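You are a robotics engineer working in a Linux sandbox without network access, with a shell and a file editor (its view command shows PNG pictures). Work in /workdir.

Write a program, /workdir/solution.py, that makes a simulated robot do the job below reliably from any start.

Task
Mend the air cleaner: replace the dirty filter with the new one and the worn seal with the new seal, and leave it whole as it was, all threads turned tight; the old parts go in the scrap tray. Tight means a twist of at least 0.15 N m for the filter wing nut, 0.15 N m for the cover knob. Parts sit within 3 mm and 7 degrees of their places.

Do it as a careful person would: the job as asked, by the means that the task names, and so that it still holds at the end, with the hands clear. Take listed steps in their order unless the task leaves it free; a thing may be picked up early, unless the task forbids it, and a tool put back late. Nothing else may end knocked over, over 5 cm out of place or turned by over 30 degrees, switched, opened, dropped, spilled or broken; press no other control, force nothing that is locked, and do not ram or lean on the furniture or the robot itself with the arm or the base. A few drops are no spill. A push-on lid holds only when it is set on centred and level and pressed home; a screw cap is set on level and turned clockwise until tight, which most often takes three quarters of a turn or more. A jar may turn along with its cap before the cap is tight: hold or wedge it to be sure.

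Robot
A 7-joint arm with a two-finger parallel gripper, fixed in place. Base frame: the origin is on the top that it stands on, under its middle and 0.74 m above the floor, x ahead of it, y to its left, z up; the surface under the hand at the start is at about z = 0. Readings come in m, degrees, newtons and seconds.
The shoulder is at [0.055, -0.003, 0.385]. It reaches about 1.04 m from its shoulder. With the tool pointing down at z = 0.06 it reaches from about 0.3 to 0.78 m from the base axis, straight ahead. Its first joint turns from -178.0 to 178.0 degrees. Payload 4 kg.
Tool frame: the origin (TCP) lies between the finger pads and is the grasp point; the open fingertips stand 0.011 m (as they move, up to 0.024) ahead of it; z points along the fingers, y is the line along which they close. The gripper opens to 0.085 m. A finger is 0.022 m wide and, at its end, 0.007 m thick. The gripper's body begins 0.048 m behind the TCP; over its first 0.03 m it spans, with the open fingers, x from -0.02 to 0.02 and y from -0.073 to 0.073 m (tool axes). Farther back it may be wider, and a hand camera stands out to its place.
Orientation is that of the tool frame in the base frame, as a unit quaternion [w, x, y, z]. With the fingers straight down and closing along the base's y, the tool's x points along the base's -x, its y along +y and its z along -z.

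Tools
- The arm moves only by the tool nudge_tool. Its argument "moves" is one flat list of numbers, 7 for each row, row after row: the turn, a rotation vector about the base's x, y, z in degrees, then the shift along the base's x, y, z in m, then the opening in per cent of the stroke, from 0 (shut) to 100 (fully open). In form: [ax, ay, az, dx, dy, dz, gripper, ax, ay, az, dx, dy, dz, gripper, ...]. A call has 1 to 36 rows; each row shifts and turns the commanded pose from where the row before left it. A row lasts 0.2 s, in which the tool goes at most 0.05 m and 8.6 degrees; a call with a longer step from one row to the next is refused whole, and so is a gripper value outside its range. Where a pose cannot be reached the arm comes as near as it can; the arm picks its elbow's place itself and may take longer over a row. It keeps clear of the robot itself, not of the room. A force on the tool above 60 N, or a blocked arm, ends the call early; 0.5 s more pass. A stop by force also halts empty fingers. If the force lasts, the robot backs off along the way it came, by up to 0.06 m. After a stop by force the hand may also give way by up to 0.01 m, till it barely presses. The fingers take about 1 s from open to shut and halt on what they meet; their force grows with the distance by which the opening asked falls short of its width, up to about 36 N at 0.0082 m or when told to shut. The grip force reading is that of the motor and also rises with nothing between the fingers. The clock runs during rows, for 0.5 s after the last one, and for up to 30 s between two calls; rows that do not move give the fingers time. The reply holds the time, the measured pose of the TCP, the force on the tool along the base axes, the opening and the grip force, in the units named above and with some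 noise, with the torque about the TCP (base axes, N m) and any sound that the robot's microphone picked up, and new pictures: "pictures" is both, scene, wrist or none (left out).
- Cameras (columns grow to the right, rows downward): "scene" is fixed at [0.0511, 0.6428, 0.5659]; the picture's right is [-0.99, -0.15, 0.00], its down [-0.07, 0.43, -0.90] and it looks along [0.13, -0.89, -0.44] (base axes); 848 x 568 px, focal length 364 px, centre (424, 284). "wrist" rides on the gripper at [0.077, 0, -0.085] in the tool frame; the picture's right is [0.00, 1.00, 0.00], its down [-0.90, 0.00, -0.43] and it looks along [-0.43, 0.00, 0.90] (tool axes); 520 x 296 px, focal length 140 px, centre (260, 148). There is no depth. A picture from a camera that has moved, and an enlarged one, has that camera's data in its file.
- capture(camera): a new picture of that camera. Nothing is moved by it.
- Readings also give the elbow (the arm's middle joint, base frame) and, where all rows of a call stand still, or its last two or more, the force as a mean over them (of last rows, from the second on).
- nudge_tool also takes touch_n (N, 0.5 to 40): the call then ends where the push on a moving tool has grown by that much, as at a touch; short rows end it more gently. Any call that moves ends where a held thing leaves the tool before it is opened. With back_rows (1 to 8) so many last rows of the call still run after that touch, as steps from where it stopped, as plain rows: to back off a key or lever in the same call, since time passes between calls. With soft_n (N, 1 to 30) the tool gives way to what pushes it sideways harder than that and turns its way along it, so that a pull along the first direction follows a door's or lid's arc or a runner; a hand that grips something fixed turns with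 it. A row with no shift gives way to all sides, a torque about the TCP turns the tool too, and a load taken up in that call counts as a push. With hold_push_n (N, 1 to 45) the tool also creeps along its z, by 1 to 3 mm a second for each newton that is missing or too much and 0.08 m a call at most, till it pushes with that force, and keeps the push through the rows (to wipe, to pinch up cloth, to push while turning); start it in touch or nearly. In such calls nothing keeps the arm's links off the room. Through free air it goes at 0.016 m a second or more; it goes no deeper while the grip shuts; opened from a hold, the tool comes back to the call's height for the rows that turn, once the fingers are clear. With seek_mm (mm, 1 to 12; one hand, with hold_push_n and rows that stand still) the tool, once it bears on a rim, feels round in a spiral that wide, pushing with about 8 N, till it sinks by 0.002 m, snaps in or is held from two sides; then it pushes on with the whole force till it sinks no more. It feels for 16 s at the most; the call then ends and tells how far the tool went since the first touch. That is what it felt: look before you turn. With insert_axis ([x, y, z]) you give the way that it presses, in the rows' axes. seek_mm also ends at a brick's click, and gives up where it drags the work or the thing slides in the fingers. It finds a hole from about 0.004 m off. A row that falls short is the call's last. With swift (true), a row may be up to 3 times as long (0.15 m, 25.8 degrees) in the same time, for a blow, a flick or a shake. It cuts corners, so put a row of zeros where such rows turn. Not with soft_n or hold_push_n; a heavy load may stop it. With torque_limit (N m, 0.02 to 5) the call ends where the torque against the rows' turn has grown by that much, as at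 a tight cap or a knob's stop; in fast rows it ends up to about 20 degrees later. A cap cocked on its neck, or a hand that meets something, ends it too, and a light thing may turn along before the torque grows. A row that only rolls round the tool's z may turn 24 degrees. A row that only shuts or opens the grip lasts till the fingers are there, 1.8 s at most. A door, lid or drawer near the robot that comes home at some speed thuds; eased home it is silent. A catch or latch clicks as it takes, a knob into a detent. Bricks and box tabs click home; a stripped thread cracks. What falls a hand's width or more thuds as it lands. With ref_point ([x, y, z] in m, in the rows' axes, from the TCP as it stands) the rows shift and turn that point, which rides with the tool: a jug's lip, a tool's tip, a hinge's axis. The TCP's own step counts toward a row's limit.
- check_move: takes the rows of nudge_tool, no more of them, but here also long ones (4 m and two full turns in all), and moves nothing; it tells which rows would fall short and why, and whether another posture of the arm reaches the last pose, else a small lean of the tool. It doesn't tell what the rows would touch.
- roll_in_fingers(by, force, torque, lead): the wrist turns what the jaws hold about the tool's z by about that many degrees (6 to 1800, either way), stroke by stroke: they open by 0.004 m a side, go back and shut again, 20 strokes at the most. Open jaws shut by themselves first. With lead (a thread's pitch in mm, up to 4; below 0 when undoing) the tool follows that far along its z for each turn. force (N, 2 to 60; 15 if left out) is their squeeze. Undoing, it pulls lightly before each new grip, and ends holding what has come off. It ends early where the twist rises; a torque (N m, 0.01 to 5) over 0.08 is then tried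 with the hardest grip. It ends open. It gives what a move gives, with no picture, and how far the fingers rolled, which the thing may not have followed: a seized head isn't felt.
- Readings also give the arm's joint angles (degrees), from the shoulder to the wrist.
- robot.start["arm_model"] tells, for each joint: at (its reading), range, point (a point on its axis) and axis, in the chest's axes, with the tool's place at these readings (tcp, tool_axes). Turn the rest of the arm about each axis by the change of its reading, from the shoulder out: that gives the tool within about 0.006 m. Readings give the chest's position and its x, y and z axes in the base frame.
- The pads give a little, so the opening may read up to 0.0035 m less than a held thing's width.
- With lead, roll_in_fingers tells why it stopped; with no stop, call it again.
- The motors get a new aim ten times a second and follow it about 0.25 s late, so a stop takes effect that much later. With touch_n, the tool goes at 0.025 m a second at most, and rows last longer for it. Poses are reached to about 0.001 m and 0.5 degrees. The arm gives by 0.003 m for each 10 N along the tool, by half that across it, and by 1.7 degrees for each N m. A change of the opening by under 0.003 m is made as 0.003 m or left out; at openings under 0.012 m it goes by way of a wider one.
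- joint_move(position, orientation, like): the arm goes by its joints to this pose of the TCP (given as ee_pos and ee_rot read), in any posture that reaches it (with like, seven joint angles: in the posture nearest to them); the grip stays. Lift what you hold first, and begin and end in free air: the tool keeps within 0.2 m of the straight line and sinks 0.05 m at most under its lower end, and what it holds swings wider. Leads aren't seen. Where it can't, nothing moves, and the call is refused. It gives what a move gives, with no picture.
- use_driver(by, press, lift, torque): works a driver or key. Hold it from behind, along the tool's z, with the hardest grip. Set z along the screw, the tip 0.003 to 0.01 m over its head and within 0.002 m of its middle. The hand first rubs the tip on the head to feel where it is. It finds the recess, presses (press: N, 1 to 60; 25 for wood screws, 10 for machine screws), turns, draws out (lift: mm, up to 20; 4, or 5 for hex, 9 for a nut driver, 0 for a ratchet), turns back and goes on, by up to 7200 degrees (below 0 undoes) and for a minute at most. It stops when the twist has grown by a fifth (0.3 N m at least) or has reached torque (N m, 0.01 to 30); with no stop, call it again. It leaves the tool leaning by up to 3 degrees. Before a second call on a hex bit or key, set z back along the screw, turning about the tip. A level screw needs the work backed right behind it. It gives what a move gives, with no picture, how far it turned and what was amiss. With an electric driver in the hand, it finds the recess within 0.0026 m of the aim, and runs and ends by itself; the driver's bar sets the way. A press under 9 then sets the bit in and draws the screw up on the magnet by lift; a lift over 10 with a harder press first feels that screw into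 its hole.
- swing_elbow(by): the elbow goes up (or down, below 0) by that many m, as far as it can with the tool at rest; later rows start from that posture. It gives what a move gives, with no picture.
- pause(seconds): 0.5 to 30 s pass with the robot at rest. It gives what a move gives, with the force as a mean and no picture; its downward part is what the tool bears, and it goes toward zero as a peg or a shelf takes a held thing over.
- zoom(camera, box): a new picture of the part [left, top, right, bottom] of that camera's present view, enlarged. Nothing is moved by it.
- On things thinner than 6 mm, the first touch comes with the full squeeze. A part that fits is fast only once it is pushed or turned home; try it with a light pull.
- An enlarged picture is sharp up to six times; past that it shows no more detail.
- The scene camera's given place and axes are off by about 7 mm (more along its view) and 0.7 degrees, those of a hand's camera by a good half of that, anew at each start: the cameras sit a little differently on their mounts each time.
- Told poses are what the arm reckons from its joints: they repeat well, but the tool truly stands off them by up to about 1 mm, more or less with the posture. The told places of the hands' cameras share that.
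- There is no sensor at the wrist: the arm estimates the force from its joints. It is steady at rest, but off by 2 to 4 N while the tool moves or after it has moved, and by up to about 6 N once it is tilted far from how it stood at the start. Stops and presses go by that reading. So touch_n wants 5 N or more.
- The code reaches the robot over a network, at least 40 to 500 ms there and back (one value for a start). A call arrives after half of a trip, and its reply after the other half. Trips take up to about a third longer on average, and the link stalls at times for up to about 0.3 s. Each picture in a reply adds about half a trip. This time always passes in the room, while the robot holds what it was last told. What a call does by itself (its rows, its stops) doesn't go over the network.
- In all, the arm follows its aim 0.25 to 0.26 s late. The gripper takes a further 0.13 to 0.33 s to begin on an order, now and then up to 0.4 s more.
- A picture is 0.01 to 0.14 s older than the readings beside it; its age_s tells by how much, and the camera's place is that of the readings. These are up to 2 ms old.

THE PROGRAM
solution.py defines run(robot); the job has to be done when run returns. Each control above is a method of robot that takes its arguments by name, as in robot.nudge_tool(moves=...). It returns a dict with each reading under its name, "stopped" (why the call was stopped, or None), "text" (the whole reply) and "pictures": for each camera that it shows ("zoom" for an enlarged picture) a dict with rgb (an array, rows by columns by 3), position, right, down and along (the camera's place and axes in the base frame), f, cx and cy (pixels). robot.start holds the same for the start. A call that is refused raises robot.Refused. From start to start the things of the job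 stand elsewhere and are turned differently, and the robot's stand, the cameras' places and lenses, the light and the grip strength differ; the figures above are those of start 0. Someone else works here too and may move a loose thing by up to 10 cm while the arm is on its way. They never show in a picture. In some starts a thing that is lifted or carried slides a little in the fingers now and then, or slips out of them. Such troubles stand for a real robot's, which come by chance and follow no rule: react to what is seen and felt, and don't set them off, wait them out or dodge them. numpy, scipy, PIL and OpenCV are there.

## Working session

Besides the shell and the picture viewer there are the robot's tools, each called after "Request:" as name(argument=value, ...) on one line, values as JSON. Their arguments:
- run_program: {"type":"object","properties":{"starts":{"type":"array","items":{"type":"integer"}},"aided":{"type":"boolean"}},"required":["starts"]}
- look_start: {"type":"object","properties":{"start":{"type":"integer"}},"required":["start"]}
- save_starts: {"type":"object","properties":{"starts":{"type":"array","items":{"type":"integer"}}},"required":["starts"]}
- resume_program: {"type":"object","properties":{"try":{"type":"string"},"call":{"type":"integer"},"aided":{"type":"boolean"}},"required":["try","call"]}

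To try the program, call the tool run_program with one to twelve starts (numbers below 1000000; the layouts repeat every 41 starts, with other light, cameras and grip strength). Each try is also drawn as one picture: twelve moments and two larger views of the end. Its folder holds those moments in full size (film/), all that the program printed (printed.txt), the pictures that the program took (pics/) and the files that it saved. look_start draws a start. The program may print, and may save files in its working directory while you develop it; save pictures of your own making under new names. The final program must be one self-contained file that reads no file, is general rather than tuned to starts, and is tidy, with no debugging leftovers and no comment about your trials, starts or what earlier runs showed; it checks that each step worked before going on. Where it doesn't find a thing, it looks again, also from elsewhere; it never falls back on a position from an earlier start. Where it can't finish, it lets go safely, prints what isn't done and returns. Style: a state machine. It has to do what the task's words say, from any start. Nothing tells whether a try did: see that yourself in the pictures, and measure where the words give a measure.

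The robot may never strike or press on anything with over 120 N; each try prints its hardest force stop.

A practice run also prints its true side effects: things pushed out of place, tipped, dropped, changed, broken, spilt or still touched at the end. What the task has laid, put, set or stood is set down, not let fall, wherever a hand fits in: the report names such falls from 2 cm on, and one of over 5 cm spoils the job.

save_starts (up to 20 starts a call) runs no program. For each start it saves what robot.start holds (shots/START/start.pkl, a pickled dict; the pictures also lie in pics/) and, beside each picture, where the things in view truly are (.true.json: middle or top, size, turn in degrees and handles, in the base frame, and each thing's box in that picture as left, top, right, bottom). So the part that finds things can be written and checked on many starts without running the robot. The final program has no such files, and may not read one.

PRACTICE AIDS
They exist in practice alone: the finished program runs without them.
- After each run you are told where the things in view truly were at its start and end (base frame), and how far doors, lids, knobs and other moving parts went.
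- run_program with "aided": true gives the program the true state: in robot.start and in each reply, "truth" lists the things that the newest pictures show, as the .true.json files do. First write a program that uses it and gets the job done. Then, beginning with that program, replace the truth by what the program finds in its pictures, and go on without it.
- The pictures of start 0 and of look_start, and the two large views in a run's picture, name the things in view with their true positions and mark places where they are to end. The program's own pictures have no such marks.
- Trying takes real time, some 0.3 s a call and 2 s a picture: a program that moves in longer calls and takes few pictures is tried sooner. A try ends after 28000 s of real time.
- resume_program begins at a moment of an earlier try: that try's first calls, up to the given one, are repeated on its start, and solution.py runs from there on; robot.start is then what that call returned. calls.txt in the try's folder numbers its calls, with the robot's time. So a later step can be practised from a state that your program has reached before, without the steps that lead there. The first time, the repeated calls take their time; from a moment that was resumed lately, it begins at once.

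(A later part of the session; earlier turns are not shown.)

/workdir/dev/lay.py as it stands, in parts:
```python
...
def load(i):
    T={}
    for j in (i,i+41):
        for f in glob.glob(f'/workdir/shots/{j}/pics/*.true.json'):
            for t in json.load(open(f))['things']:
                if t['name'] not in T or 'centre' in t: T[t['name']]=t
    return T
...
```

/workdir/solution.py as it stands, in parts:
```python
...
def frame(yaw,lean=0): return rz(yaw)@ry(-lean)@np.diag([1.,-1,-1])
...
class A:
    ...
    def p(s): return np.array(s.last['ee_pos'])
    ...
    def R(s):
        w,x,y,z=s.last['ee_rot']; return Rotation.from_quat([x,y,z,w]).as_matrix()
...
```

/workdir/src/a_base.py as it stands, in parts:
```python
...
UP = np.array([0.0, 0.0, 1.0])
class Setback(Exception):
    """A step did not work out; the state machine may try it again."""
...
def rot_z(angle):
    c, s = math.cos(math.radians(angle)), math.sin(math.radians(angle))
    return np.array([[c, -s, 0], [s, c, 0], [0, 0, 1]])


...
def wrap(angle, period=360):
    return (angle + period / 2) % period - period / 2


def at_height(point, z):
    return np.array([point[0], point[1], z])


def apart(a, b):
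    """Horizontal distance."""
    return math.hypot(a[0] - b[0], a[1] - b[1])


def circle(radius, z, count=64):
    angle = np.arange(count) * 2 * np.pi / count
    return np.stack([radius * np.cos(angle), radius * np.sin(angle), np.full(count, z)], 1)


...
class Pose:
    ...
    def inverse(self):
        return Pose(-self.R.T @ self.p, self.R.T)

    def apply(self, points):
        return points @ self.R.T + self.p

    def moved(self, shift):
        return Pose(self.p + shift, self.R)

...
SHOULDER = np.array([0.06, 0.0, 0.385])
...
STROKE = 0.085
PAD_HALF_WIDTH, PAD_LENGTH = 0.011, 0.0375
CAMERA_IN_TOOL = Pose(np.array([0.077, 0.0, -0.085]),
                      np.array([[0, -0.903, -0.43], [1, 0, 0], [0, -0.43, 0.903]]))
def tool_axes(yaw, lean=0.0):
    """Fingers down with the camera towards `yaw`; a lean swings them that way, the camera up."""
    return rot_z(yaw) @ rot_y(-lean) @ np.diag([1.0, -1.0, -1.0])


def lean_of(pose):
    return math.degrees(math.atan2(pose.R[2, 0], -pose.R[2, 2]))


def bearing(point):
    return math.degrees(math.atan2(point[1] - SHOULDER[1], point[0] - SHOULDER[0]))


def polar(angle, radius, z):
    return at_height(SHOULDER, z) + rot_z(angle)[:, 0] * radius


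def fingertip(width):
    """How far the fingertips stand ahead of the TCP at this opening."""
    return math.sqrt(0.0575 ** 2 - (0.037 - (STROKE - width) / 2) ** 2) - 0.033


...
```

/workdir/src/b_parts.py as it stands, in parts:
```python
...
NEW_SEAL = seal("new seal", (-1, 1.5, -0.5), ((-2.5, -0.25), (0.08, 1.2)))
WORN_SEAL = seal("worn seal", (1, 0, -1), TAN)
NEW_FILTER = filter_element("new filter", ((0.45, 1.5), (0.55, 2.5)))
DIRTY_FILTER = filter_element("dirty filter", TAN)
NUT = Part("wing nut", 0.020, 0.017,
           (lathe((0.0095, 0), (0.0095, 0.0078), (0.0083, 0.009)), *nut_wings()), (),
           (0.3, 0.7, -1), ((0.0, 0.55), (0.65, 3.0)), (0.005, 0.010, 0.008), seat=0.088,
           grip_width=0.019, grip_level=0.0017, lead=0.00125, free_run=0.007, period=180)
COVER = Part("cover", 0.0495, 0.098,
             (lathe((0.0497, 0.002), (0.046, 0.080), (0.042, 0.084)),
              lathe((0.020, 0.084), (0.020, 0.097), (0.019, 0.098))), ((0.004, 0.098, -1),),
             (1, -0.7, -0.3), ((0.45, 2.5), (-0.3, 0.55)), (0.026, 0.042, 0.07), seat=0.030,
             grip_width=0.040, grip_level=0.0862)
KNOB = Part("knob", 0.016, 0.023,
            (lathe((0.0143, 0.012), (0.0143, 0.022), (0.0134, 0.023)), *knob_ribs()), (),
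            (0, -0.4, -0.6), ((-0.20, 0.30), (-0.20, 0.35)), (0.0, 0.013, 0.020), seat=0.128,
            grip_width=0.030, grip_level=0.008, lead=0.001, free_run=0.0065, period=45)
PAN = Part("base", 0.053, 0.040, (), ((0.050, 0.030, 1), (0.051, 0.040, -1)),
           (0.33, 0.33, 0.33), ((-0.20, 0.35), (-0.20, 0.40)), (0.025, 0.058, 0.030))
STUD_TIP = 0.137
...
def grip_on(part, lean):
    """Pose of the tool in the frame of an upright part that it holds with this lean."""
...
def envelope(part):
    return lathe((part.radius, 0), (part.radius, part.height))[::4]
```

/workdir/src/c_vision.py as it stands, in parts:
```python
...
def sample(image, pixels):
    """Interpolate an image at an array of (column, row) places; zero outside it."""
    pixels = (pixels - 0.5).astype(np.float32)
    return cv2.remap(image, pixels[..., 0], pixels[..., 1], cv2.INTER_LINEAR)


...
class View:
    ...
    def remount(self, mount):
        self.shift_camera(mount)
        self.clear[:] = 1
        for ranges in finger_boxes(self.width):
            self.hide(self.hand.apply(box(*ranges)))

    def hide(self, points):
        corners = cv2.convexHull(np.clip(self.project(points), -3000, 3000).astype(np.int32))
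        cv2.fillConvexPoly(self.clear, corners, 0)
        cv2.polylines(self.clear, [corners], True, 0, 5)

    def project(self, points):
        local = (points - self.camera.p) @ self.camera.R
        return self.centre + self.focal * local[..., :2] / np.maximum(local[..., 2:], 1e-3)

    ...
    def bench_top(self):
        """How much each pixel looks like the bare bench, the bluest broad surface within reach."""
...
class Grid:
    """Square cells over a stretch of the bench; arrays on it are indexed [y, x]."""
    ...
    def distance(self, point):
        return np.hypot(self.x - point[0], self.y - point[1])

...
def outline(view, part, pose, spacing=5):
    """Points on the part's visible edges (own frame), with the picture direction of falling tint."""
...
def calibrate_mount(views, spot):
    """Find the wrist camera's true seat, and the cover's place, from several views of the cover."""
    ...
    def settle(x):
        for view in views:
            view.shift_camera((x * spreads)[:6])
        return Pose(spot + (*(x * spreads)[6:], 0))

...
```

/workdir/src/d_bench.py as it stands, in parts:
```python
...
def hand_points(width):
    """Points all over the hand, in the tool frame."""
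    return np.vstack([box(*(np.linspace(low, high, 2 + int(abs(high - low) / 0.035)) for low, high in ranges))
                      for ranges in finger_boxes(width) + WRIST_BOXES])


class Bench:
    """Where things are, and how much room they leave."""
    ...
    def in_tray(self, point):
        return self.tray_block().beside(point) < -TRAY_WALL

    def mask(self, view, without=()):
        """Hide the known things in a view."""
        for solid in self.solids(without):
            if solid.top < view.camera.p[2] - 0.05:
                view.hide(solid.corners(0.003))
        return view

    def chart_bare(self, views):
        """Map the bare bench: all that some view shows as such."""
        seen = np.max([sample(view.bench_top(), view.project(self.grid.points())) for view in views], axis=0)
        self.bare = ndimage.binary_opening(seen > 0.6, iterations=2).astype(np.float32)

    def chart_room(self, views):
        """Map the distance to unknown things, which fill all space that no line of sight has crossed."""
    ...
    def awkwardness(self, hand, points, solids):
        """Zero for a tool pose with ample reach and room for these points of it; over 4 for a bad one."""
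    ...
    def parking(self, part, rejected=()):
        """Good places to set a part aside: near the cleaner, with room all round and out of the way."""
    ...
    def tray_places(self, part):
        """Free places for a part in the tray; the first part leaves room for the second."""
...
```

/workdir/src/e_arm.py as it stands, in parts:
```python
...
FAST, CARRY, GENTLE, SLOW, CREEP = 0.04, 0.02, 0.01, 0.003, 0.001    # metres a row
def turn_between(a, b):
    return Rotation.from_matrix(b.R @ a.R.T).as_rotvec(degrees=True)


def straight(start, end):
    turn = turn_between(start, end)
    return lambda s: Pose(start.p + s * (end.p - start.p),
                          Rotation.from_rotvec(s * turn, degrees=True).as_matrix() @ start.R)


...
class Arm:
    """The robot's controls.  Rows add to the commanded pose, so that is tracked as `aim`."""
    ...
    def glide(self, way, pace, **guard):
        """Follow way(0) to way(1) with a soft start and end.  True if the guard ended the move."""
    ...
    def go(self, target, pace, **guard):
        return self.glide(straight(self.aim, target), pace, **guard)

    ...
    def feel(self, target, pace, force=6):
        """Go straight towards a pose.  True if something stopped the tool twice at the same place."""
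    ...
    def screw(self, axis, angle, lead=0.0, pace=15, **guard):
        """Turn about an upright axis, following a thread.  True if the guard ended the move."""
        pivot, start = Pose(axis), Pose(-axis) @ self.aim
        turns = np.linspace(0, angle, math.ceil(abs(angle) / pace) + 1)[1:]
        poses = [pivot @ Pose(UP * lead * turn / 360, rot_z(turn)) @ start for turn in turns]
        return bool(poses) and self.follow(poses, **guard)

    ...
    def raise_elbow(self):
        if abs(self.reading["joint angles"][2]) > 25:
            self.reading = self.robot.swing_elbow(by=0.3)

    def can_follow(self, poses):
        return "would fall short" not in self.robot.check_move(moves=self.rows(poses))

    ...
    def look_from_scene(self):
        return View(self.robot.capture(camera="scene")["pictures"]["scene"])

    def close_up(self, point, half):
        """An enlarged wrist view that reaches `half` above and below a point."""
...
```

```bash
cd /workdir && cat > src/f_job.py <<'E'


# ---------------------------------------------------------------------------------------------
# The job
# ---------------------------------------------------------------------------------------------

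class Goal(Enum):
    ASIDE = "set aside"
    TRAY = "put in the scrap tray"
    STUD = "fitted"


class State(Enum):
    SURVEY = auto()
    CHOOSE = auto()
    UNSCREW = auto()
    LIFT_OFF = auto()
    PICK_UP = auto()
    SET_DOWN = auto()
    FIT = auto()
    PRESS = auto()
    TIGHTEN = auto()
    CHECK = auto()
    RECOVER = auto()
    WITHDRAW = auto()
    DONE = auto()


STEPS = ((KNOB, Goal.ASIDE), (COVER, Goal.ASIDE), (NUT, Goal.ASIDE),
         (DIRTY_FILTER, Goal.TRAY), (WORN_SEAL, Goal.TRAY),
         (NEW_SEAL, Goal.STUD), (NEW_FILTER, Goal.STUD), (NUT, Goal.STUD), (COVER, Goal.STUD), (KNOB, Goal.STUD))

TRIES = 6               # setbacks that one step may have
SURE = 0.45             # share of an outline that a picture has to bear out
PASSING_HEIGHT = 0.165  # nothing of the hand or its load travels lower
SURVEY_HEIGHT = 0.42
TIGHT = 0.27            # N m: the 0.15 asked for, and the error of the reading


class Job:
    def __init__(self, robot):
        self.arm, self.bench = Arm(robot), Bench()
        self.steps = list(STEPS)
        self.setbacks, self.trouble = 0, None
        self.grip = None    # the tool's pose in the upright frame of the part it holds

    @property
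    def part(self):
        return self.steps[0][0]

    @property
    def goal(self):
        return self.steps[0][1]

    def run(self):
        state = State.SURVEY
        while state is not State.DONE:
            try:
                state = getattr(self, state.name.lower())()
            except (Setback, self.arm.robot.Refused) as trouble:
                self.setbacks, self.trouble = self.setbacks + 1, trouble
                state = (State.DONE if state is State.WITHDRAW else
                         State.RECOVER if self.setbacks < TRIES else State.WITHDRAW)
        for part, goal in self.steps:
            print(f"Not done: the {part.name} is not {goal.value}.")
        print(f"Stopped by: {self.trouble}" if self.steps else "The air cleaner is mended.")

    # -- Getting about ------------------------------------------------------------------------

    def bulk(self, opening=None):
        """Points on the hand and on what it holds, in the tool frame."""
        if self.grip is None:
            return hand_points(opening or self.arm.opening)
        return np.vstack([hand_points(self.part.grip_width + 0.008), self.grip.inverse().apply(envelope(self.part))])

    def lowest(self, hand):
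        """How far the hand and its load reach below the TCP."""
        return -(self.bulk() @ hand.R[2]).min()

    def route(self, target):
        """Ways up, across and down to a tool pose, at the least height that leaves ample room."""
        start, points, solids = self.arm.aim, self.bulk(), self.bench.solids()
        floor = PASSING_HEIGHT + max(self.lowest(start), self.lowest(target))
        routes = []
        for height in floor + np.arange(0, 0.25, 0.04):
            first, last = (Pose(at_height(pose.p, max(pose.p[2], height)), pose.R) for pose in (start, target))
            across = swing(first, last, self.arm.roll)
            cost = max(self.bench.awkwardness(across(s), points, solids) for s in np.linspace(0, 1, 12))
            routes.append((cost + 4 * height, [straight(start, first), across, straight(last, target)]))
            if cost < 0.1:
                break
        return min(routes, key=lambda route: route[0])[1]

    def travel(self, target):
        arm = self.arm
        pace = FAST if self.grip is None else CARRY
        if apart(arm.aim.p, target.p) > 0.02 or np.linalg.norm(turn_between(arm.aim, target)) > 10:
            for way in self.route(target):
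                arm.glide(way, pace)
            arm.raise_elbow()
        arm.settle(target, pace)

    def easiest(self, options):
        """Of (cost, tool pose) options the cheapest that the arm can get to."""
        ranked = sorted(options, key=lambda option: option[0])
        for _, hand in ranked[:24:2]:
            if self.arm.can_follow([way(s) for way in self.route(hand) for s in np.linspace(0.125, 1, 8)]):
                return hand
        raise Setback("no pose of the hand reaches the place")

    def grasps(self, part, grip, places, without, yaw=None):
        """(cost, tool pose) for each way of holding an upright part at one of these places."""
        points, solids = self.bulk(part.grip_width + 0.02), self.bench.solids(without)
        options = []
        for place in places:
            heading = bearing(place)
            turns = np.arange(-150, 151, 15) if yaw is None else \
                wrap(yaw - heading + np.arange(0, 360, part.period))
            for turn in turns:
                hand = Pose(place, rot_z(heading + turn)) @ grip
                cost = max(self.bench.awkwardness(hand.moved(UP * lift), points, solids) for lift in (0, 0.12))
                options.append((cost + (turn / 150) ** 2 + 0.1 * abs(wrap(hand.yaw - self.arm.aim.yaw)) / 180, hand))
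        return options

    def best_grip(self, source, without, targets, target_without):
        """The grip that suits both taking the part from one place and leaving it at one of the others."""
        best = None
        for rank, lean in enumerate(self.part.leans):
            grip = grip_on(self.part, lean)
            cost = 0.15 * rank + sum(
                min(cost for cost, _ in self.grasps(self.part, grip, places, left_out))
                for places, left_out in (([source], without), (targets, target_without)))
            if best is None or cost < best[0]:
                best = cost, grip
            if cost < 0.15 * (rank + 1):
                break
        return best[1]

    def peek(self, point, distance=0.0):
        """Bring the camera over a point, clear of what the hand holds."""
        points, solids, options = self.bulk(), self.bench.solids(), []
        for lean, turn in itertools.product((0, 15, 30, 45), range(-150, 151, 30)):
            axes = tool_axes(bearing(point) + turn, lean)
            height = max(PASSING_HEIGHT + self.lowest(Pose(point, axes)), distance)
            eye = axes @ (CAMERA_IN_TOOL.p + (0.02, 0, 0))
            sight = tool_axes(bearing(point) + turn, 0.6 * lean)[:, 2]
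            hand = Pose(point + sight * (height + eye[2] - point[2]) / sight[2] - eye, axes)
            options.append((self.bench.awkwardness(hand, points, solids) + lean / 30 + (turn / 150) ** 2, hand))
        self.travel(self.easiest(options))

    # -- Finding things -----------------------------------------------------------------------

    def overview(self, angle, radius, lean):
        angle = np.clip(angle, -92, 92)
        self.travel(Pose(polar(angle, radius, SURVEY_HEIGHT), tool_axes(angle, lean)))
        return self.arm.look()

    def look_round(self, point):
        """Views of a point's wider surroundings from four sides, and from the scene camera."""
        angle, far = bearing(point), np.clip(apart(point, SHOULDER) + 0.05, 0.52, 0.62)
        return [self.overview(*where) for where in ((angle, 0.36, 10), (angle - 30, 0.42, 15),
                                                    (angle, far, 28), (angle + 30, 0.42, 15))]

    def sweep(self):
        """Views of the whole bench."""
        side = 1 if bearing(self.arm.pose.p) > 0 else -1
        return [self.overview(side * angle, 0.45, 18) for angle in range(90, -91, -30)]

    def calibrate(self, spot):
        """Look at the cover from four sides to learn how the wrist camera sits."""
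        views, heading = [], bearing(spot)
        for turn, back, height in ((0, 0, 0.30), (0, 0.11, 0.22), (-90, 0, 0.20), (90, 0, 0.20)):
            axes = tool_axes(heading + turn)
            self.travel(Pose(at_height(spot, height) - back * axes[:, 0], axes))
            views.append(self.arm.close_up(at_height(spot, 0.09), 0.075))
        mount, place, sure = calibrate_mount(views, spot)
        if sure < SURE:
            raise Setback("the cover does not look as it should")
        self.arm.mount, self.bench.stud = mount, at_height(place, 0)

    def chart(self, views, scene):
        """Find the new parts and the tray in these views and map the rest.  True if all were found."""
        bench = self.bench
        bench.loose, bench.tray = {}, None
        for view in views:
            view.remount(self.arm.mount)
        bench.chart_bare(views)
        scores = []
        for part in (NEW_SEAL, NEW_FILTER):
            place, score = bench.spot(part, views + [scene])
            bench.loose[part] = Pose(place)
            scores.append(score)
        bench.tray, score = tray_match([bench.mask(view) for view in views], Grid((0.25, 0), (0.9, 1.05), 0.008))
        for view in views:
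            view.remount(self.arm.mount)
        bench.chart_room(views)
        return min(scores) > 0.4 and score > 0.55

    def search(self, part, near):
        """Yield ever less likely places of a part that is not where it was, looking further afield."""
        rejected = []
        for around, look in ((near, lambda: [self.overview(bearing(near), 0.45, 15)]),
                             (None, lambda: self.look_round(near)), (None, self.sweep)):
            views = look() + [self.arm.look_from_scene()]
            for _ in range(2):
                place, score = self.bench.spot(part, views, around, rejected)
                if score > 0.3:
                    yield place
                    rejected.append(place)

    def measure_stud(self):
        """Measure where the cleaner stands, from where the hand is.  Returns the view, or None."""
        bench = self.bench
        for within in (0.02, 0.004):
            view = self.arm.close_up(at_height(bench.stud, 0.05), 0.07)
            if self.grip is not None:
                view.hide((view.hand @ self.grip.inverse()).apply(envelope(self.part) * 1.1))
            if COVER in bench.stack:
                pose, sure = measure_standing(view, COVER, at_height(bench.stud, COVER.seat), within)
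            else:
                pose, sure = measure_standing(view, PAN, bench.stud, within)
            if sure < SURE:
                return None
            shift, bench.stud = apart(pose.p, bench.stud), at_height(pose.p, 0)
            if shift < 0.008:
                return view
            self.peek(bench.stud)
        return None

    def sight_stud(self):
        """Go and see exactly where the cleaner stands, following it if it was moved."""
        shown = COVER if COVER in self.bench.stack else PAN
        last = self.bench.stud
        for place in itertools.chain([last], self.search(shown, last)):
            self.bench.stud = at_height(place, 0)
            self.peek(self.bench.stud)
            view = self.measure_stud()
            if view:
                return view
        self.bench.stud = last
        raise Setback("the air cleaner is not to be found")

    def sight_fitted(self, part):
        """The pose of the topmost part on the stud."""
        pose, sure = measure_standing(self.sight_stud(), part, at_height(self.bench.stud, part.seat), 0.002)
        if sure < SURE * 0.6:
            raise Setback(f"the {part.name} is not to be seen on the cleaner")
        return pose

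    def sight_tray(self):
        bench = self.bench
        self.peek(bench.tray.p, 0.25)
        for attempt in range(3):
            views = [self.arm.look()] if attempt == 0 else self.look_round(bench.tray.p)
            for view in views:
                self.hide_load(bench.mask(view, (Goal.TRAY, DIRTY_FILTER, WORN_SEAL)))
            pose, score = tray_match(views, Grid(bench.tray.p, 0.3, 0.004))
            if score > 0.55:
                bench.tray = pose
                return
        raise Setback("the scrap tray is not to be found")

    def hide_load(self, view):
        if self.grip is not None:
            view.hide((view.hand @ self.grip.inverse()).apply(envelope(self.part) * 1.1))
        return view

    def check_hold(self):
        """Make sure that the part is in the fingers, and note how it sits there."""
        part, expected = self.part, self.grip.inverse()
        view = self.arm.close_up(self.arm.pose.apply(expected.apply(UP * part.height * 0.7)), part.radius + 0.015)
        held, sure = measure_held(view, part, expected)
        if abs(self.arm.width - part.grip_width) > 0.009:
            raise Setback(f"the {part.name} is not in the fingers")
        if sure > SURE:
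            axes = tool_axes(0, math.degrees(math.atan2(held.R[0, 2], -held.R[2, 2])))
            self.grip = Pose(-axes @ held.p, axes)

    # -- Handling -----------------------------------------------------------------------------

    def held_at(self, place, yaw=None):
        """The tool pose that holds the part upright with its underside at this place."""
        return Pose(place, rot_z(self.arm.aim.yaw if yaw is None else yaw)) @ self.grip

    def underside(self):
        return (self.arm.pose @ self.grip.inverse()).p

    def reach_down(self, hand, clear):
        """Lower the open hand round a part, feeling its way from `clear` above the pose on."""
        self.arm.settle(hand.moved(UP * clear), CARRY)
        if self.arm.feel(hand, 0.005) and self.arm.pose.p[2] > hand.p[2] + 0.003:
            raise Setback(f"the fingers are stopped on their way round the {self.part.name}")

    def close_on(self, grip):
        self.arm.grip(self.part.squeeze)
        if abs(self.arm.width - self.part.grip_width) > 0.007:
            raise Setback(f"the fingers missed the {self.part.name}")
        self.grip = grip

    def open_hand(self, spare=0.02):
        self.arm.grip(max(self.part.grip_width, 2 * self.part.radius * (self.part is NUT) - 0.011) + spare)
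        self.grip = None

    def rise(self, height=PASSING_HEIGHT):
        lift = height + self.lowest(self.arm.aim) - self.arm.aim.p[2]
        if lift > 0:
            self.arm.go(self.arm.aim.moved(UP * lift), CARRY if self.grip is None else GENTLE)

    def stroke_middle(self):
        """The heading about which the hand has most room for half turns on the stud."""
        part, stud = self.part, self.bench.stud
        points, solids = hand_points(0.05), self.bench.solids((PAN,))

        def cost(turn):
            hands = [Pose(at_height(stud, part.seat), rot_z(bearing(stud) + turn + swing)) @ grip_on(part, 0)
                     for swing in range(-90, 91, 30)]
            return max(self.bench.awkwardness(hand, points, solids) for hand in hands) + (turn / 100) ** 2

        return bearing(stud) + min(range(-60, 61, 15), key=cost)

    def destinations(self):
        """Where the part may go next, and what need not be avoided there."""
        if self.goal is Goal.STUD:
            return [at_height(self.bench.stud, self.part.seat)], (self.part, PAN)
        if self.goal is Goal.TRAY:
            return self.bench.tray_places(self.part), (self.part,)
        return self.bench.parking(self.part), (self.part,)

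    # -- The states ---------------------------------------------------------------------------

    def survey(self):
        arm, bench = self.arm, self.bench
        arm.grip(STROKE)
        arm.go(Pose(at_height(arm.aim.p, SURVEY_HEIGHT), arm.aim.R), FAST)
        views = self.sweep() if self.setbacks else [self.overview(bearing(arm.aim.p), 0.4, 12)]
        scene = arm.look_from_scene()
        views += self.look_round(bench.spot(COVER, views + [scene])[0])
        spot, score = bench.spot(COVER, views)
        if score < 0.5:
            raise Setback("the air cleaner is not to be found")
        bench.stud = at_height(spot, 0)
        self.calibrate(spot)
        if not self.chart(views, scene) and not self.chart(views + self.sweep(), arm.look_from_scene()):
            raise Setback("the new parts and the tray are not all to be found")
        return State.CHOOSE

    def choose(self):
        if not self.steps:
            return State.WITHDRAW
        if self.part not in self.bench.stack:
            return State.PICK_UP
        if self.goal is Goal.STUD:
            return State.TIGHTEN if self.part.lead else State.PRESS if self.part.free_run else State.CHECK
        return State.UNSCREW if self.part.lead else State.LIFT_OFF

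    def unscrew(self):
        arm, part = self.arm, self.part
        self.open_hand()
        pose, middle = self.sight_fitted(part), self.stroke_middle()
        stud, grip = self.bench.stud, grip_on(part, 0)
        yaw = middle - 90 + (pose.yaw - middle + 90) % part.period
        hand = Pose(at_height(stud, part.seat), rot_z(yaw)) @ grip
        self.travel(Pose(at_height(hand.p, PASSING_HEIGHT + 0.025), hand.R))
        self.reach_down(hand, 0.025)
        for _ in range(22):
            self.close_on(grip)
            arm.screw(stud, middle + 90 - yaw, part.lead)
            start = arm.aim
            if self.underside()[2] > part.seat + 0.85 * part.free_run or self.setbacks:
                if not arm.go(start.moved(UP * 0.006), CREEP, touch_n=5):
                    return State.LIFT_OFF
                arm.settle(start)
            self.open_hand()
            arm.screw(stud, -180)
            yaw = middle - 90
        raise Setback(f"the {part.name} does not come off")

    def lift_off(self):
        arm, part, bench = self.arm, self.part, self.bench
        if self.grip is None:
            self.open_hand()
            self.sight_fitted(part)
            seat = at_height(bench.stud, part.seat)
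            grip = self.best_grip(seat, (PAN,), *self.destinations())
            hand = self.easiest(self.grasps(part, grip, [seat], (PAN,)))
            self.travel(Pose(at_height(hand.p, PASSING_HEIGHT + self.lowest(hand)), hand.R))
            self.reach_down(hand, part.height - part.grip_level + 0.008)
            self.close_on(grip)
        if arm.feel(arm.aim.moved(UP * 0.015), 0.002, 35):
            raise Setback(f"the {part.name} is stuck")
        if arm.feel(self.held_at(at_height(self.underside(), STUD_TIP + 0.008)), 0.005, 12):
            raise Setback(f"the {part.name} catches on the stud")
        self.check_hold()
        bench.stack.remove(part)
        return State.SET_DOWN

    def pick_up(self):
        arm, part, bench = self.arm, self.part, self.bench
        self.open_hand(0.025)
        last = bench.loose[part]
        for place in itertools.chain([last.p], self.search(part, last.p)):
            bench.loose[part] = Pose(place, last.R)
            for _ in range(3):
                pose = bench.loose[part]
                grip = self.best_grip(pose.p, (part,), *self.destinations())
                hand = self.easiest(self.grasps(part, grip, [pose.p], (part,), pose.yaw if part.period else None))
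                self.travel(hand.moved(UP * (part.height - part.grip_level + 0.05)))
                found, sure = measure_standing(arm.close_up(pose.p + UP * part.height / 2, part.radius + 0.03),
                                               part, pose.p, 0.025)
                if sure < SURE:
                    break
                bench.loose[part] = found
                turn = wrap(found.yaw - hand.yaw, part.period) if part.period else 0
                if apart(found.p, pose.p) < 0.015 and abs(turn) < 25:
                    self.reach_down(Pose(found.p, rot_z(hand.yaw + turn)) @ grip,
                                    part.height - part.grip_level + 0.008)
                    self.close_on(grip)
                    arm.go(arm.aim.moved(UP * 0.02), GENTLE)
                    self.check_hold()
                    del bench.loose[part]
                    return State.FIT if self.goal is Goal.STUD else State.SET_DOWN
        bench.loose[part] = last
        raise Setback(f"the {part.name} is not to be found")

    def free_place(self):
        """The tool pose that sets the part down on a place which has just been seen to be free."""
        bench, part, rejected = self.bench, self.part, []
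        if self.goal is Goal.TRAY:
            self.sight_tray()
            return self.easiest(self.grasps(part, self.grip, *self.destinations()))
        for _ in range(5):
            place = bench.parking(part, rejected)[0]
            self.peek(place)
            view = self.hide_load(bench.mask(self.arm.look()))
            patch = Grid(place, part.radius + 0.03, 0.004)
            pixels, inside = view.project(patch.points()), patch.distance(place) < part.radius + 0.03
            if sample(view.bench_top(), pixels)[inside].sum() > 0.9 * sample(view.clear, pixels)[inside].sum():
                return self.easiest(self.grasps(part, self.grip, [place], (part,)))
            rejected.append(place)
        raise Setback(f"there is no room for the {part.name}")

    def set_down(self):
        arm, part = self.arm, self.part
        hand = self.free_place()
        place = (hand @ self.grip.inverse()).p
        self.travel(hand.moved(UP * 0.04))
        self.check_hold()
        arm.settle(self.held_at(place + UP * 0.03))
        if not arm.feel(self.held_at(place + UP * 0.004), 0.004):
            arm.go(self.held_at(place - UP * 0.0015), CREEP, touch_n=5)
        if self.underside()[2] > place[2] + 0.005:
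            raise Setback(f"something is in the way of the {part.name}")
        self.bench.loose[part] = Pose(place, rot_z(arm.aim.yaw))
        self.open_hand(0.014)
        arm.go(arm.aim.moved(UP * (part.height - part.grip_level + 0.05)), CARRY)
        return State.CHECK

    def fit(self):
        arm, part, bench = self.arm, self.part, self.bench
        self.sight_stud()
        seat = at_height(bench.stud, part.seat)
        yaw = self.stroke_middle() + 90 if part.lead else \
            self.easiest(self.grasps(part, self.grip, [seat], (PAN,))).yaw
        self.travel(self.held_at(at_height(seat, PASSING_HEIGHT), yaw))
        self.check_hold()
        arm.settle(self.held_at(at_height(seat, STUD_TIP + 0.004)))
        rest = seat + UP * part.free_run
        if not arm.feel(self.held_at(rest + UP * 0.002), SLOW):
            arm.go(self.held_at(rest - UP * 0.002), CREEP, touch_n=5)
        if self.underside()[2] > rest[2] + 0.003:
            raise Setback(f"the {part.name} does not go on")
        bench.stack.append(part)
        if part.lead:
            return State.TIGHTEN
        if part.free_run:
            arm.go(self.held_at(seat), CREEP, touch_n=12)
        self.open_hand(0.014)
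        return State.PRESS if part.free_run else State.CHECK

    def press(self):
        arm, part = self.arm, self.part
        lean = lean_of(arm.aim)
        tips = Pose(at_height(self.bench.stud, part.seat + part.height), rot_z(arm.aim.yaw)) @ Pose(
            np.zeros(3), tool_axes(0, lean)) @ Pose(np.array([math.copysign(PAD_HALF_WIDTH, lean), 0, -fingertip(0.031)]))
        arm.go(arm.aim.moved(UP * 0.025), GENTLE)
        arm.settle(tips.moved(UP * 0.018))
        arm.grip(0.031)
        for force in (25, 40):
            arm.go(tips.moved(-UP * 0.016), CREEP, touch_n=force)
            arm.settle(tips.moved(UP * 0.014))
            arm.go(tips.moved(-UP * 0.004), CREEP, touch_n=5)
            if arm.pose.p[2] < tips.p[2] + 0.0015:
                return State.CHECK
        raise Setback(f"the {part.name} does not go home")

    def tighten(self):
        arm, part, stud = self.arm, self.part, self.bench.stud
        middle, grip = self.stroke_middle(), grip_on(part, 0)
        seated = part.seat + grip.p[2]
        turned, pace = 0.0, 7.5
        for _ in range(40):
            before = arm.aim.yaw
            lead = part.lead if arm.aim.p[2] > seated else 0.0
            stopped = arm.screw(stud, -(wrap(before - middle) + 90), lead, pace, torque_limit=0.3)
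            turned, loaded = turned + (before - arm.aim.yaw + 10) % 360 - 10, arm.twist
            self.open_hand()
            if abs(loaded - arm.twist) > TIGHT:
                return State.CHECK
            yaw = arm.aim.yaw
            if wrap(yaw - middle) < -75:
                arm.screw(stud, 180)
                yaw += 180
            arm.settle(Pose(at_height(stud, max(seated, arm.aim.p[2])), tool_axes(yaw)))
            self.close_on(grip)
            pace = 15 if turned < 360 * (part.free_run / part.lead - 1) and not stopped else 7.5
        raise Setback(f"the {part.name} does not get tight")

    def check(self):
        arm, part, bench = self.arm, self.part, self.bench
        if self.goal is Goal.STUD:
            self.rise()
            self.sight_fitted(part)
        else:
            place = bench.loose[part].p
            pose, sure = measure_standing(arm.close_up(place + UP * part.height / 2, part.radius + 0.02),
                                          part, place, 0.01)
            if sure < SURE * 0.6 or (self.goal is Goal.TRAY and not bench.in_tray(pose.p)):
                raise Setback(f"the {part.name} is not where it was set down")
            bench.loose[part] = pose
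        self.steps.pop(0)
        self.setbacks = 0
        return State.CHOOSE

    def recover(self):
        raise Setback("no recovery")

    def withdraw(self):
        self.rise(0.3)
        return State.DONE


def run(robot):
    Job(robot).run()
E
cat > dev/wrap.py <<'E'


# ============================ development wrapper (not in the final program) ============================
import os, time, pickle, traceback
np.set_printoptions(precision=4, suppress=True, linewidth=220)
_LOG = open("log.txt", "w"); _S = dict(t=0, n=0, k=0, job=None, truth={})
def _log(*a):
    print("%6.1f #%d" % (_S["t"], _S["n"]), *a, file=_LOG, flush=True)
def _mm(p): return "[" + " ".join("%.1f" % (v * 1e3) for v in p) + "]"
class _Spy:
    def __init__(s, r): s.r = r; s.start = r.start; s.Refused = r.Refused; _S["t"] = r.start.get("time", 0)
    def __getattr__(s, name):
        def call(**k):
            _S["n"] += 1
            try: rep = getattr(s.r, name)(**k)
            except s.r.Refused as e:
                _S["n"] -= 0; _log("  REFUSED", name, e); raise
            _S["t"] = rep.get("time", _S["t"])
            for t in rep.get("truth", []): _S["truth"][t["name"]] = t
            if "ee_pos" in rep and name != "check_move" and name != "capture":
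                w, *xyz = rep["ee_rot"]; P = Pose(np.array(rep["ee_pos"]), Rotation.from_quat([*xyz, w]).as_matrix())
                opts = {a: b for a, b in k.items() if a != "moves"}
                extra = [a[:30] for a in rep if "reach" in a]
                _log("  .", name[:5], len(k.get("moves", [])) // 7, opts or "", _mm(P.p), "yaw %.1f lean %.1f" % (P.yaw, lean_of(P)),
                     "F", [round(f, 1) for f in rep["force"]], "T", rep["torque"][2], "w %.1f" % (rep["width"] * 1e3), "j3,7", int(rep["joint angles"][2]), int(rep["joint angles"][6]),
                     (rep["stopped"] or "")[:110], *extra, rep.get("sound", ""), *[a + ":" + str(b)[:80] for a, b in rep.items() if "sound" in a or "heard" in a])
            elif name == "check_move" and "would fall short" in rep: _log("  . check", str(rep["would fall short"])[:160])
            return rep
        return call
def _shot(view, part, pose, text):
    im = view.rgb[..., ::-1].clip(0, 255).astype(np.uint8).copy()
    m = view.clear < .5; im[m] = im[m] // 2 + np.uint8([50, 0, 0])
    for u in view.project(pose.apply(outline(view, part, pose)[0])):
        cv2.circle(im, tuple(int(x) for x in np.clip((u - .5) * 16, -1e6, 1e6)), 12, (0, 255, 0), -1, cv2.LINE_AA, 4)
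    cv2.putText(im, text, (3, 14), 0, .45, (0, 255, 255), 1, cv2.LINE_AA)
    cv2.imwrite("m%04d_%d.jpg" % (_S["n"], _S["k"] % 10), im); _S["k"] += 1
_ms, _mh, _tm = measure_standing, measure_held, tray_match
def measure_standing(view, part, near, within):
    pose, sure = _ms(view, part, near, within)
    txt = "%s %s d%s yaw %.0f sure %.2f" % (part.name, _mm(pose.p), _mm((pose.p - near)[:2]), pose.yaw, sure)
    _log(" M", txt); _shot(view, part, pose, "#%d " % _S["n"] + txt); return pose, sure
def measure_held(view, part, expected):
    pose, sure = _mh(view, part, expected)
    txt = "held %s d%s pitch %.1f sure %.2f" % (part.name, _mm(pose.p - expected.p), np.degrees(np.cross(expected.R[:, 2], pose.R[:, 2])[1]), sure)
    _log(" M", txt); _shot(view, part, view.hand @ pose, "#%d " % _S["n"] + txt); return pose, sure
def tray_match(views, grid):
    pose, sc = _tm(views, grid); _log(" M tray", _mm(pose.p), "yaw %.0f score %.2f" % (pose.yaw, sc)); return pose, sc
def _hook(cls, name, after):
    f = getattr(cls, name)
    def g(self, *a, **k):
        r = f(self, *a, **k); after(self, r, *a, **k); return r
    setattr(cls, name, g)
_hook(Bench, "spot", lambda s, r, part, *a, **k: _log(" M spot", part.name, _mm(r[0]), "%.2f" % r[1]))
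_hook(Job, "calibrate", lambda s, r, *a: _log(" M mount", s.arm.mount, _mm(s.bench.stud)))
_hook(Job, "easiest", lambda s, r, o: _log(" P", _mm(r.p), "rel %.0f lean %.0f cost %.2f" % (wrap(r.yaw - bearing(r.p)), lean_of(r), min(c for c, h in o if h is r))))
def _state(name):
    f = getattr(Job, name)
    def g(self):
        _log("STATE", name, self.part.name if self.steps else ""); t0 = time.process_time()
        if name == "choose" and os.environ.get("X") is None:
            pickle.dump(dict(bench={k: v for k, v in vars(self.bench).items() if k in ("stud",)}, tray=(self.bench.tray.p, self.bench.tray.R), loose={p.name: (q.p, q.R) for p, q in self.bench.loose.items()},
                 stack=[p.name for p in self.bench.stack], mount=self.arm.mount, steps=len(self.steps), n=_S["n"], opening=self.arm.opening), open("state%02d.pkl" % (10 - len(self.steps)), "wb"))
            if len(self.steps) == 10: np.savez_compressed("maps.npz", bare=self.bench.bare, room=self.bench.room.astype(np.float16))
        try: return f(self)
        except Exception as e:
            _log("SETBACK", name, type(e).__name__, str(e)[:200])
            if name != "recover": print("SETBACK t%.0f #%d" % (_S["t"], _S["n"]), name, str(e)[:110])
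            if not isinstance(e, Setback): _log(traceback.format_exc())
            raise
    setattr(Job, name, g)
for _s in State:
    if _s is not State.DONE: _state(_s.name.lower())
def run(robot):
    job = Job(_Spy(robot))
    if RESUME:
        d = pickle.load(open(RESUME, "rb")); m = np.load(os.path.dirname(RESUME) + "/maps.npz"); P = {p.name: p for p, _ in STEPS}
        b = job.bench; b.stud = d["bench"]["stud"]; b.tray = Pose(*d["tray"]); b.loose = {P[n]: Pose(*v) for n, v in d["loose"].items()}
        b.stack = [P[n] for n in d["stack"]]; b.bare = m["bare"]; b.room = m["room"].astype(float); job.arm.mount = d["mount"]; job.steps = job.steps[10 - d["steps"]:]
        job.arm.opening = d["opening"]; _S["n"] = d["n"]; Job.survey = lambda s: State.CHOOSE
    job.run()
E
cat > build.sh <<'E'
#!/bin/bash
# build.sh final | build.sh dev [resume-pickle]
cd /workdir
cat src/a_base.py src/b_parts.py src/c_vision.py src/d_bench.py src/e_arm.py src/f_job.py > solution.py
if [ "$1" != final ]; then cat dev/wrap.py >> solution.py; echo "RESUME = '$2'" >> solution.py; fi
python -m pyflakes solution.py 2>/dev/null | head; python -c "import ast;ast.parse(open('solution.py').read())"; wc -l solution.py
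E
chmod +x build.sh; ./build.sh dev
```

```text
1503 solution.py
```

Request:
run_program(starts=[2])

```text
start 2: the program ran to its end; ended at 270 s after 131 calls; force stops 0; side effects: none; picture: runs/021_start2/film.png
truly, at the start (base frame, m): air cleaner base middle [0.502, -0.225, 0.069], turned -67.0 degrees; new seal middle [0.677, -0.317, 0.005], turned -108.0 degrees; new filter middle [0.561, -0.43, 0.024], turned -93.0 degrees; air cleaner cover middle [0.502, -0.225, 0.079], turned -67.0 degrees; cover knob middle [0.502, -0.225, 0.139], turned -67.0 degrees; scrap tray top [0.361, -0.05, 0.004], turned -45.0 degrees
truly, at the end (base frame, m): air cleaner base middle [0.501, -0.226, 0.069], turned -67.0 degrees; new seal middle [0.677, -0.317, 0.005], turned -108.0 degrees; new filter middle [0.561, -0.43, 0.024], turned -93.0 degrees; air cleaner cover middle [0.501, -0.226, 0.079], turned -67.0 degrees; cover knob middle [0.501, -0.226, 0.145], turned -71.0 degrees; scrap tray top [0.361, -0.05, 0.004], turned -45.0 degrees; scrap tray middle [0.361, -0.05, 0.015], turned -45.0 degrees; air cleaner leaflet middle [0.773, -0.054, 0.133], turned -33.0 degrees
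SETBACK t267 #130 unscrew the knob does not come off
Not done: the knob is not set aside.
Not done: the cover is not set aside.
Not done: the wing nut is not set aside.
Not done: the dirty filter is not put in the scrap tray.
Not done: the worn seal is not put in the scrap tray.
Not done: the new seal is not fitted.
Not done: the new filter is not fitted.
Not done: the wing nut is not fitted.
Not done: the cover is not fitted.
Not done: the knob is not fitted.
Stopped by: no recovery
```

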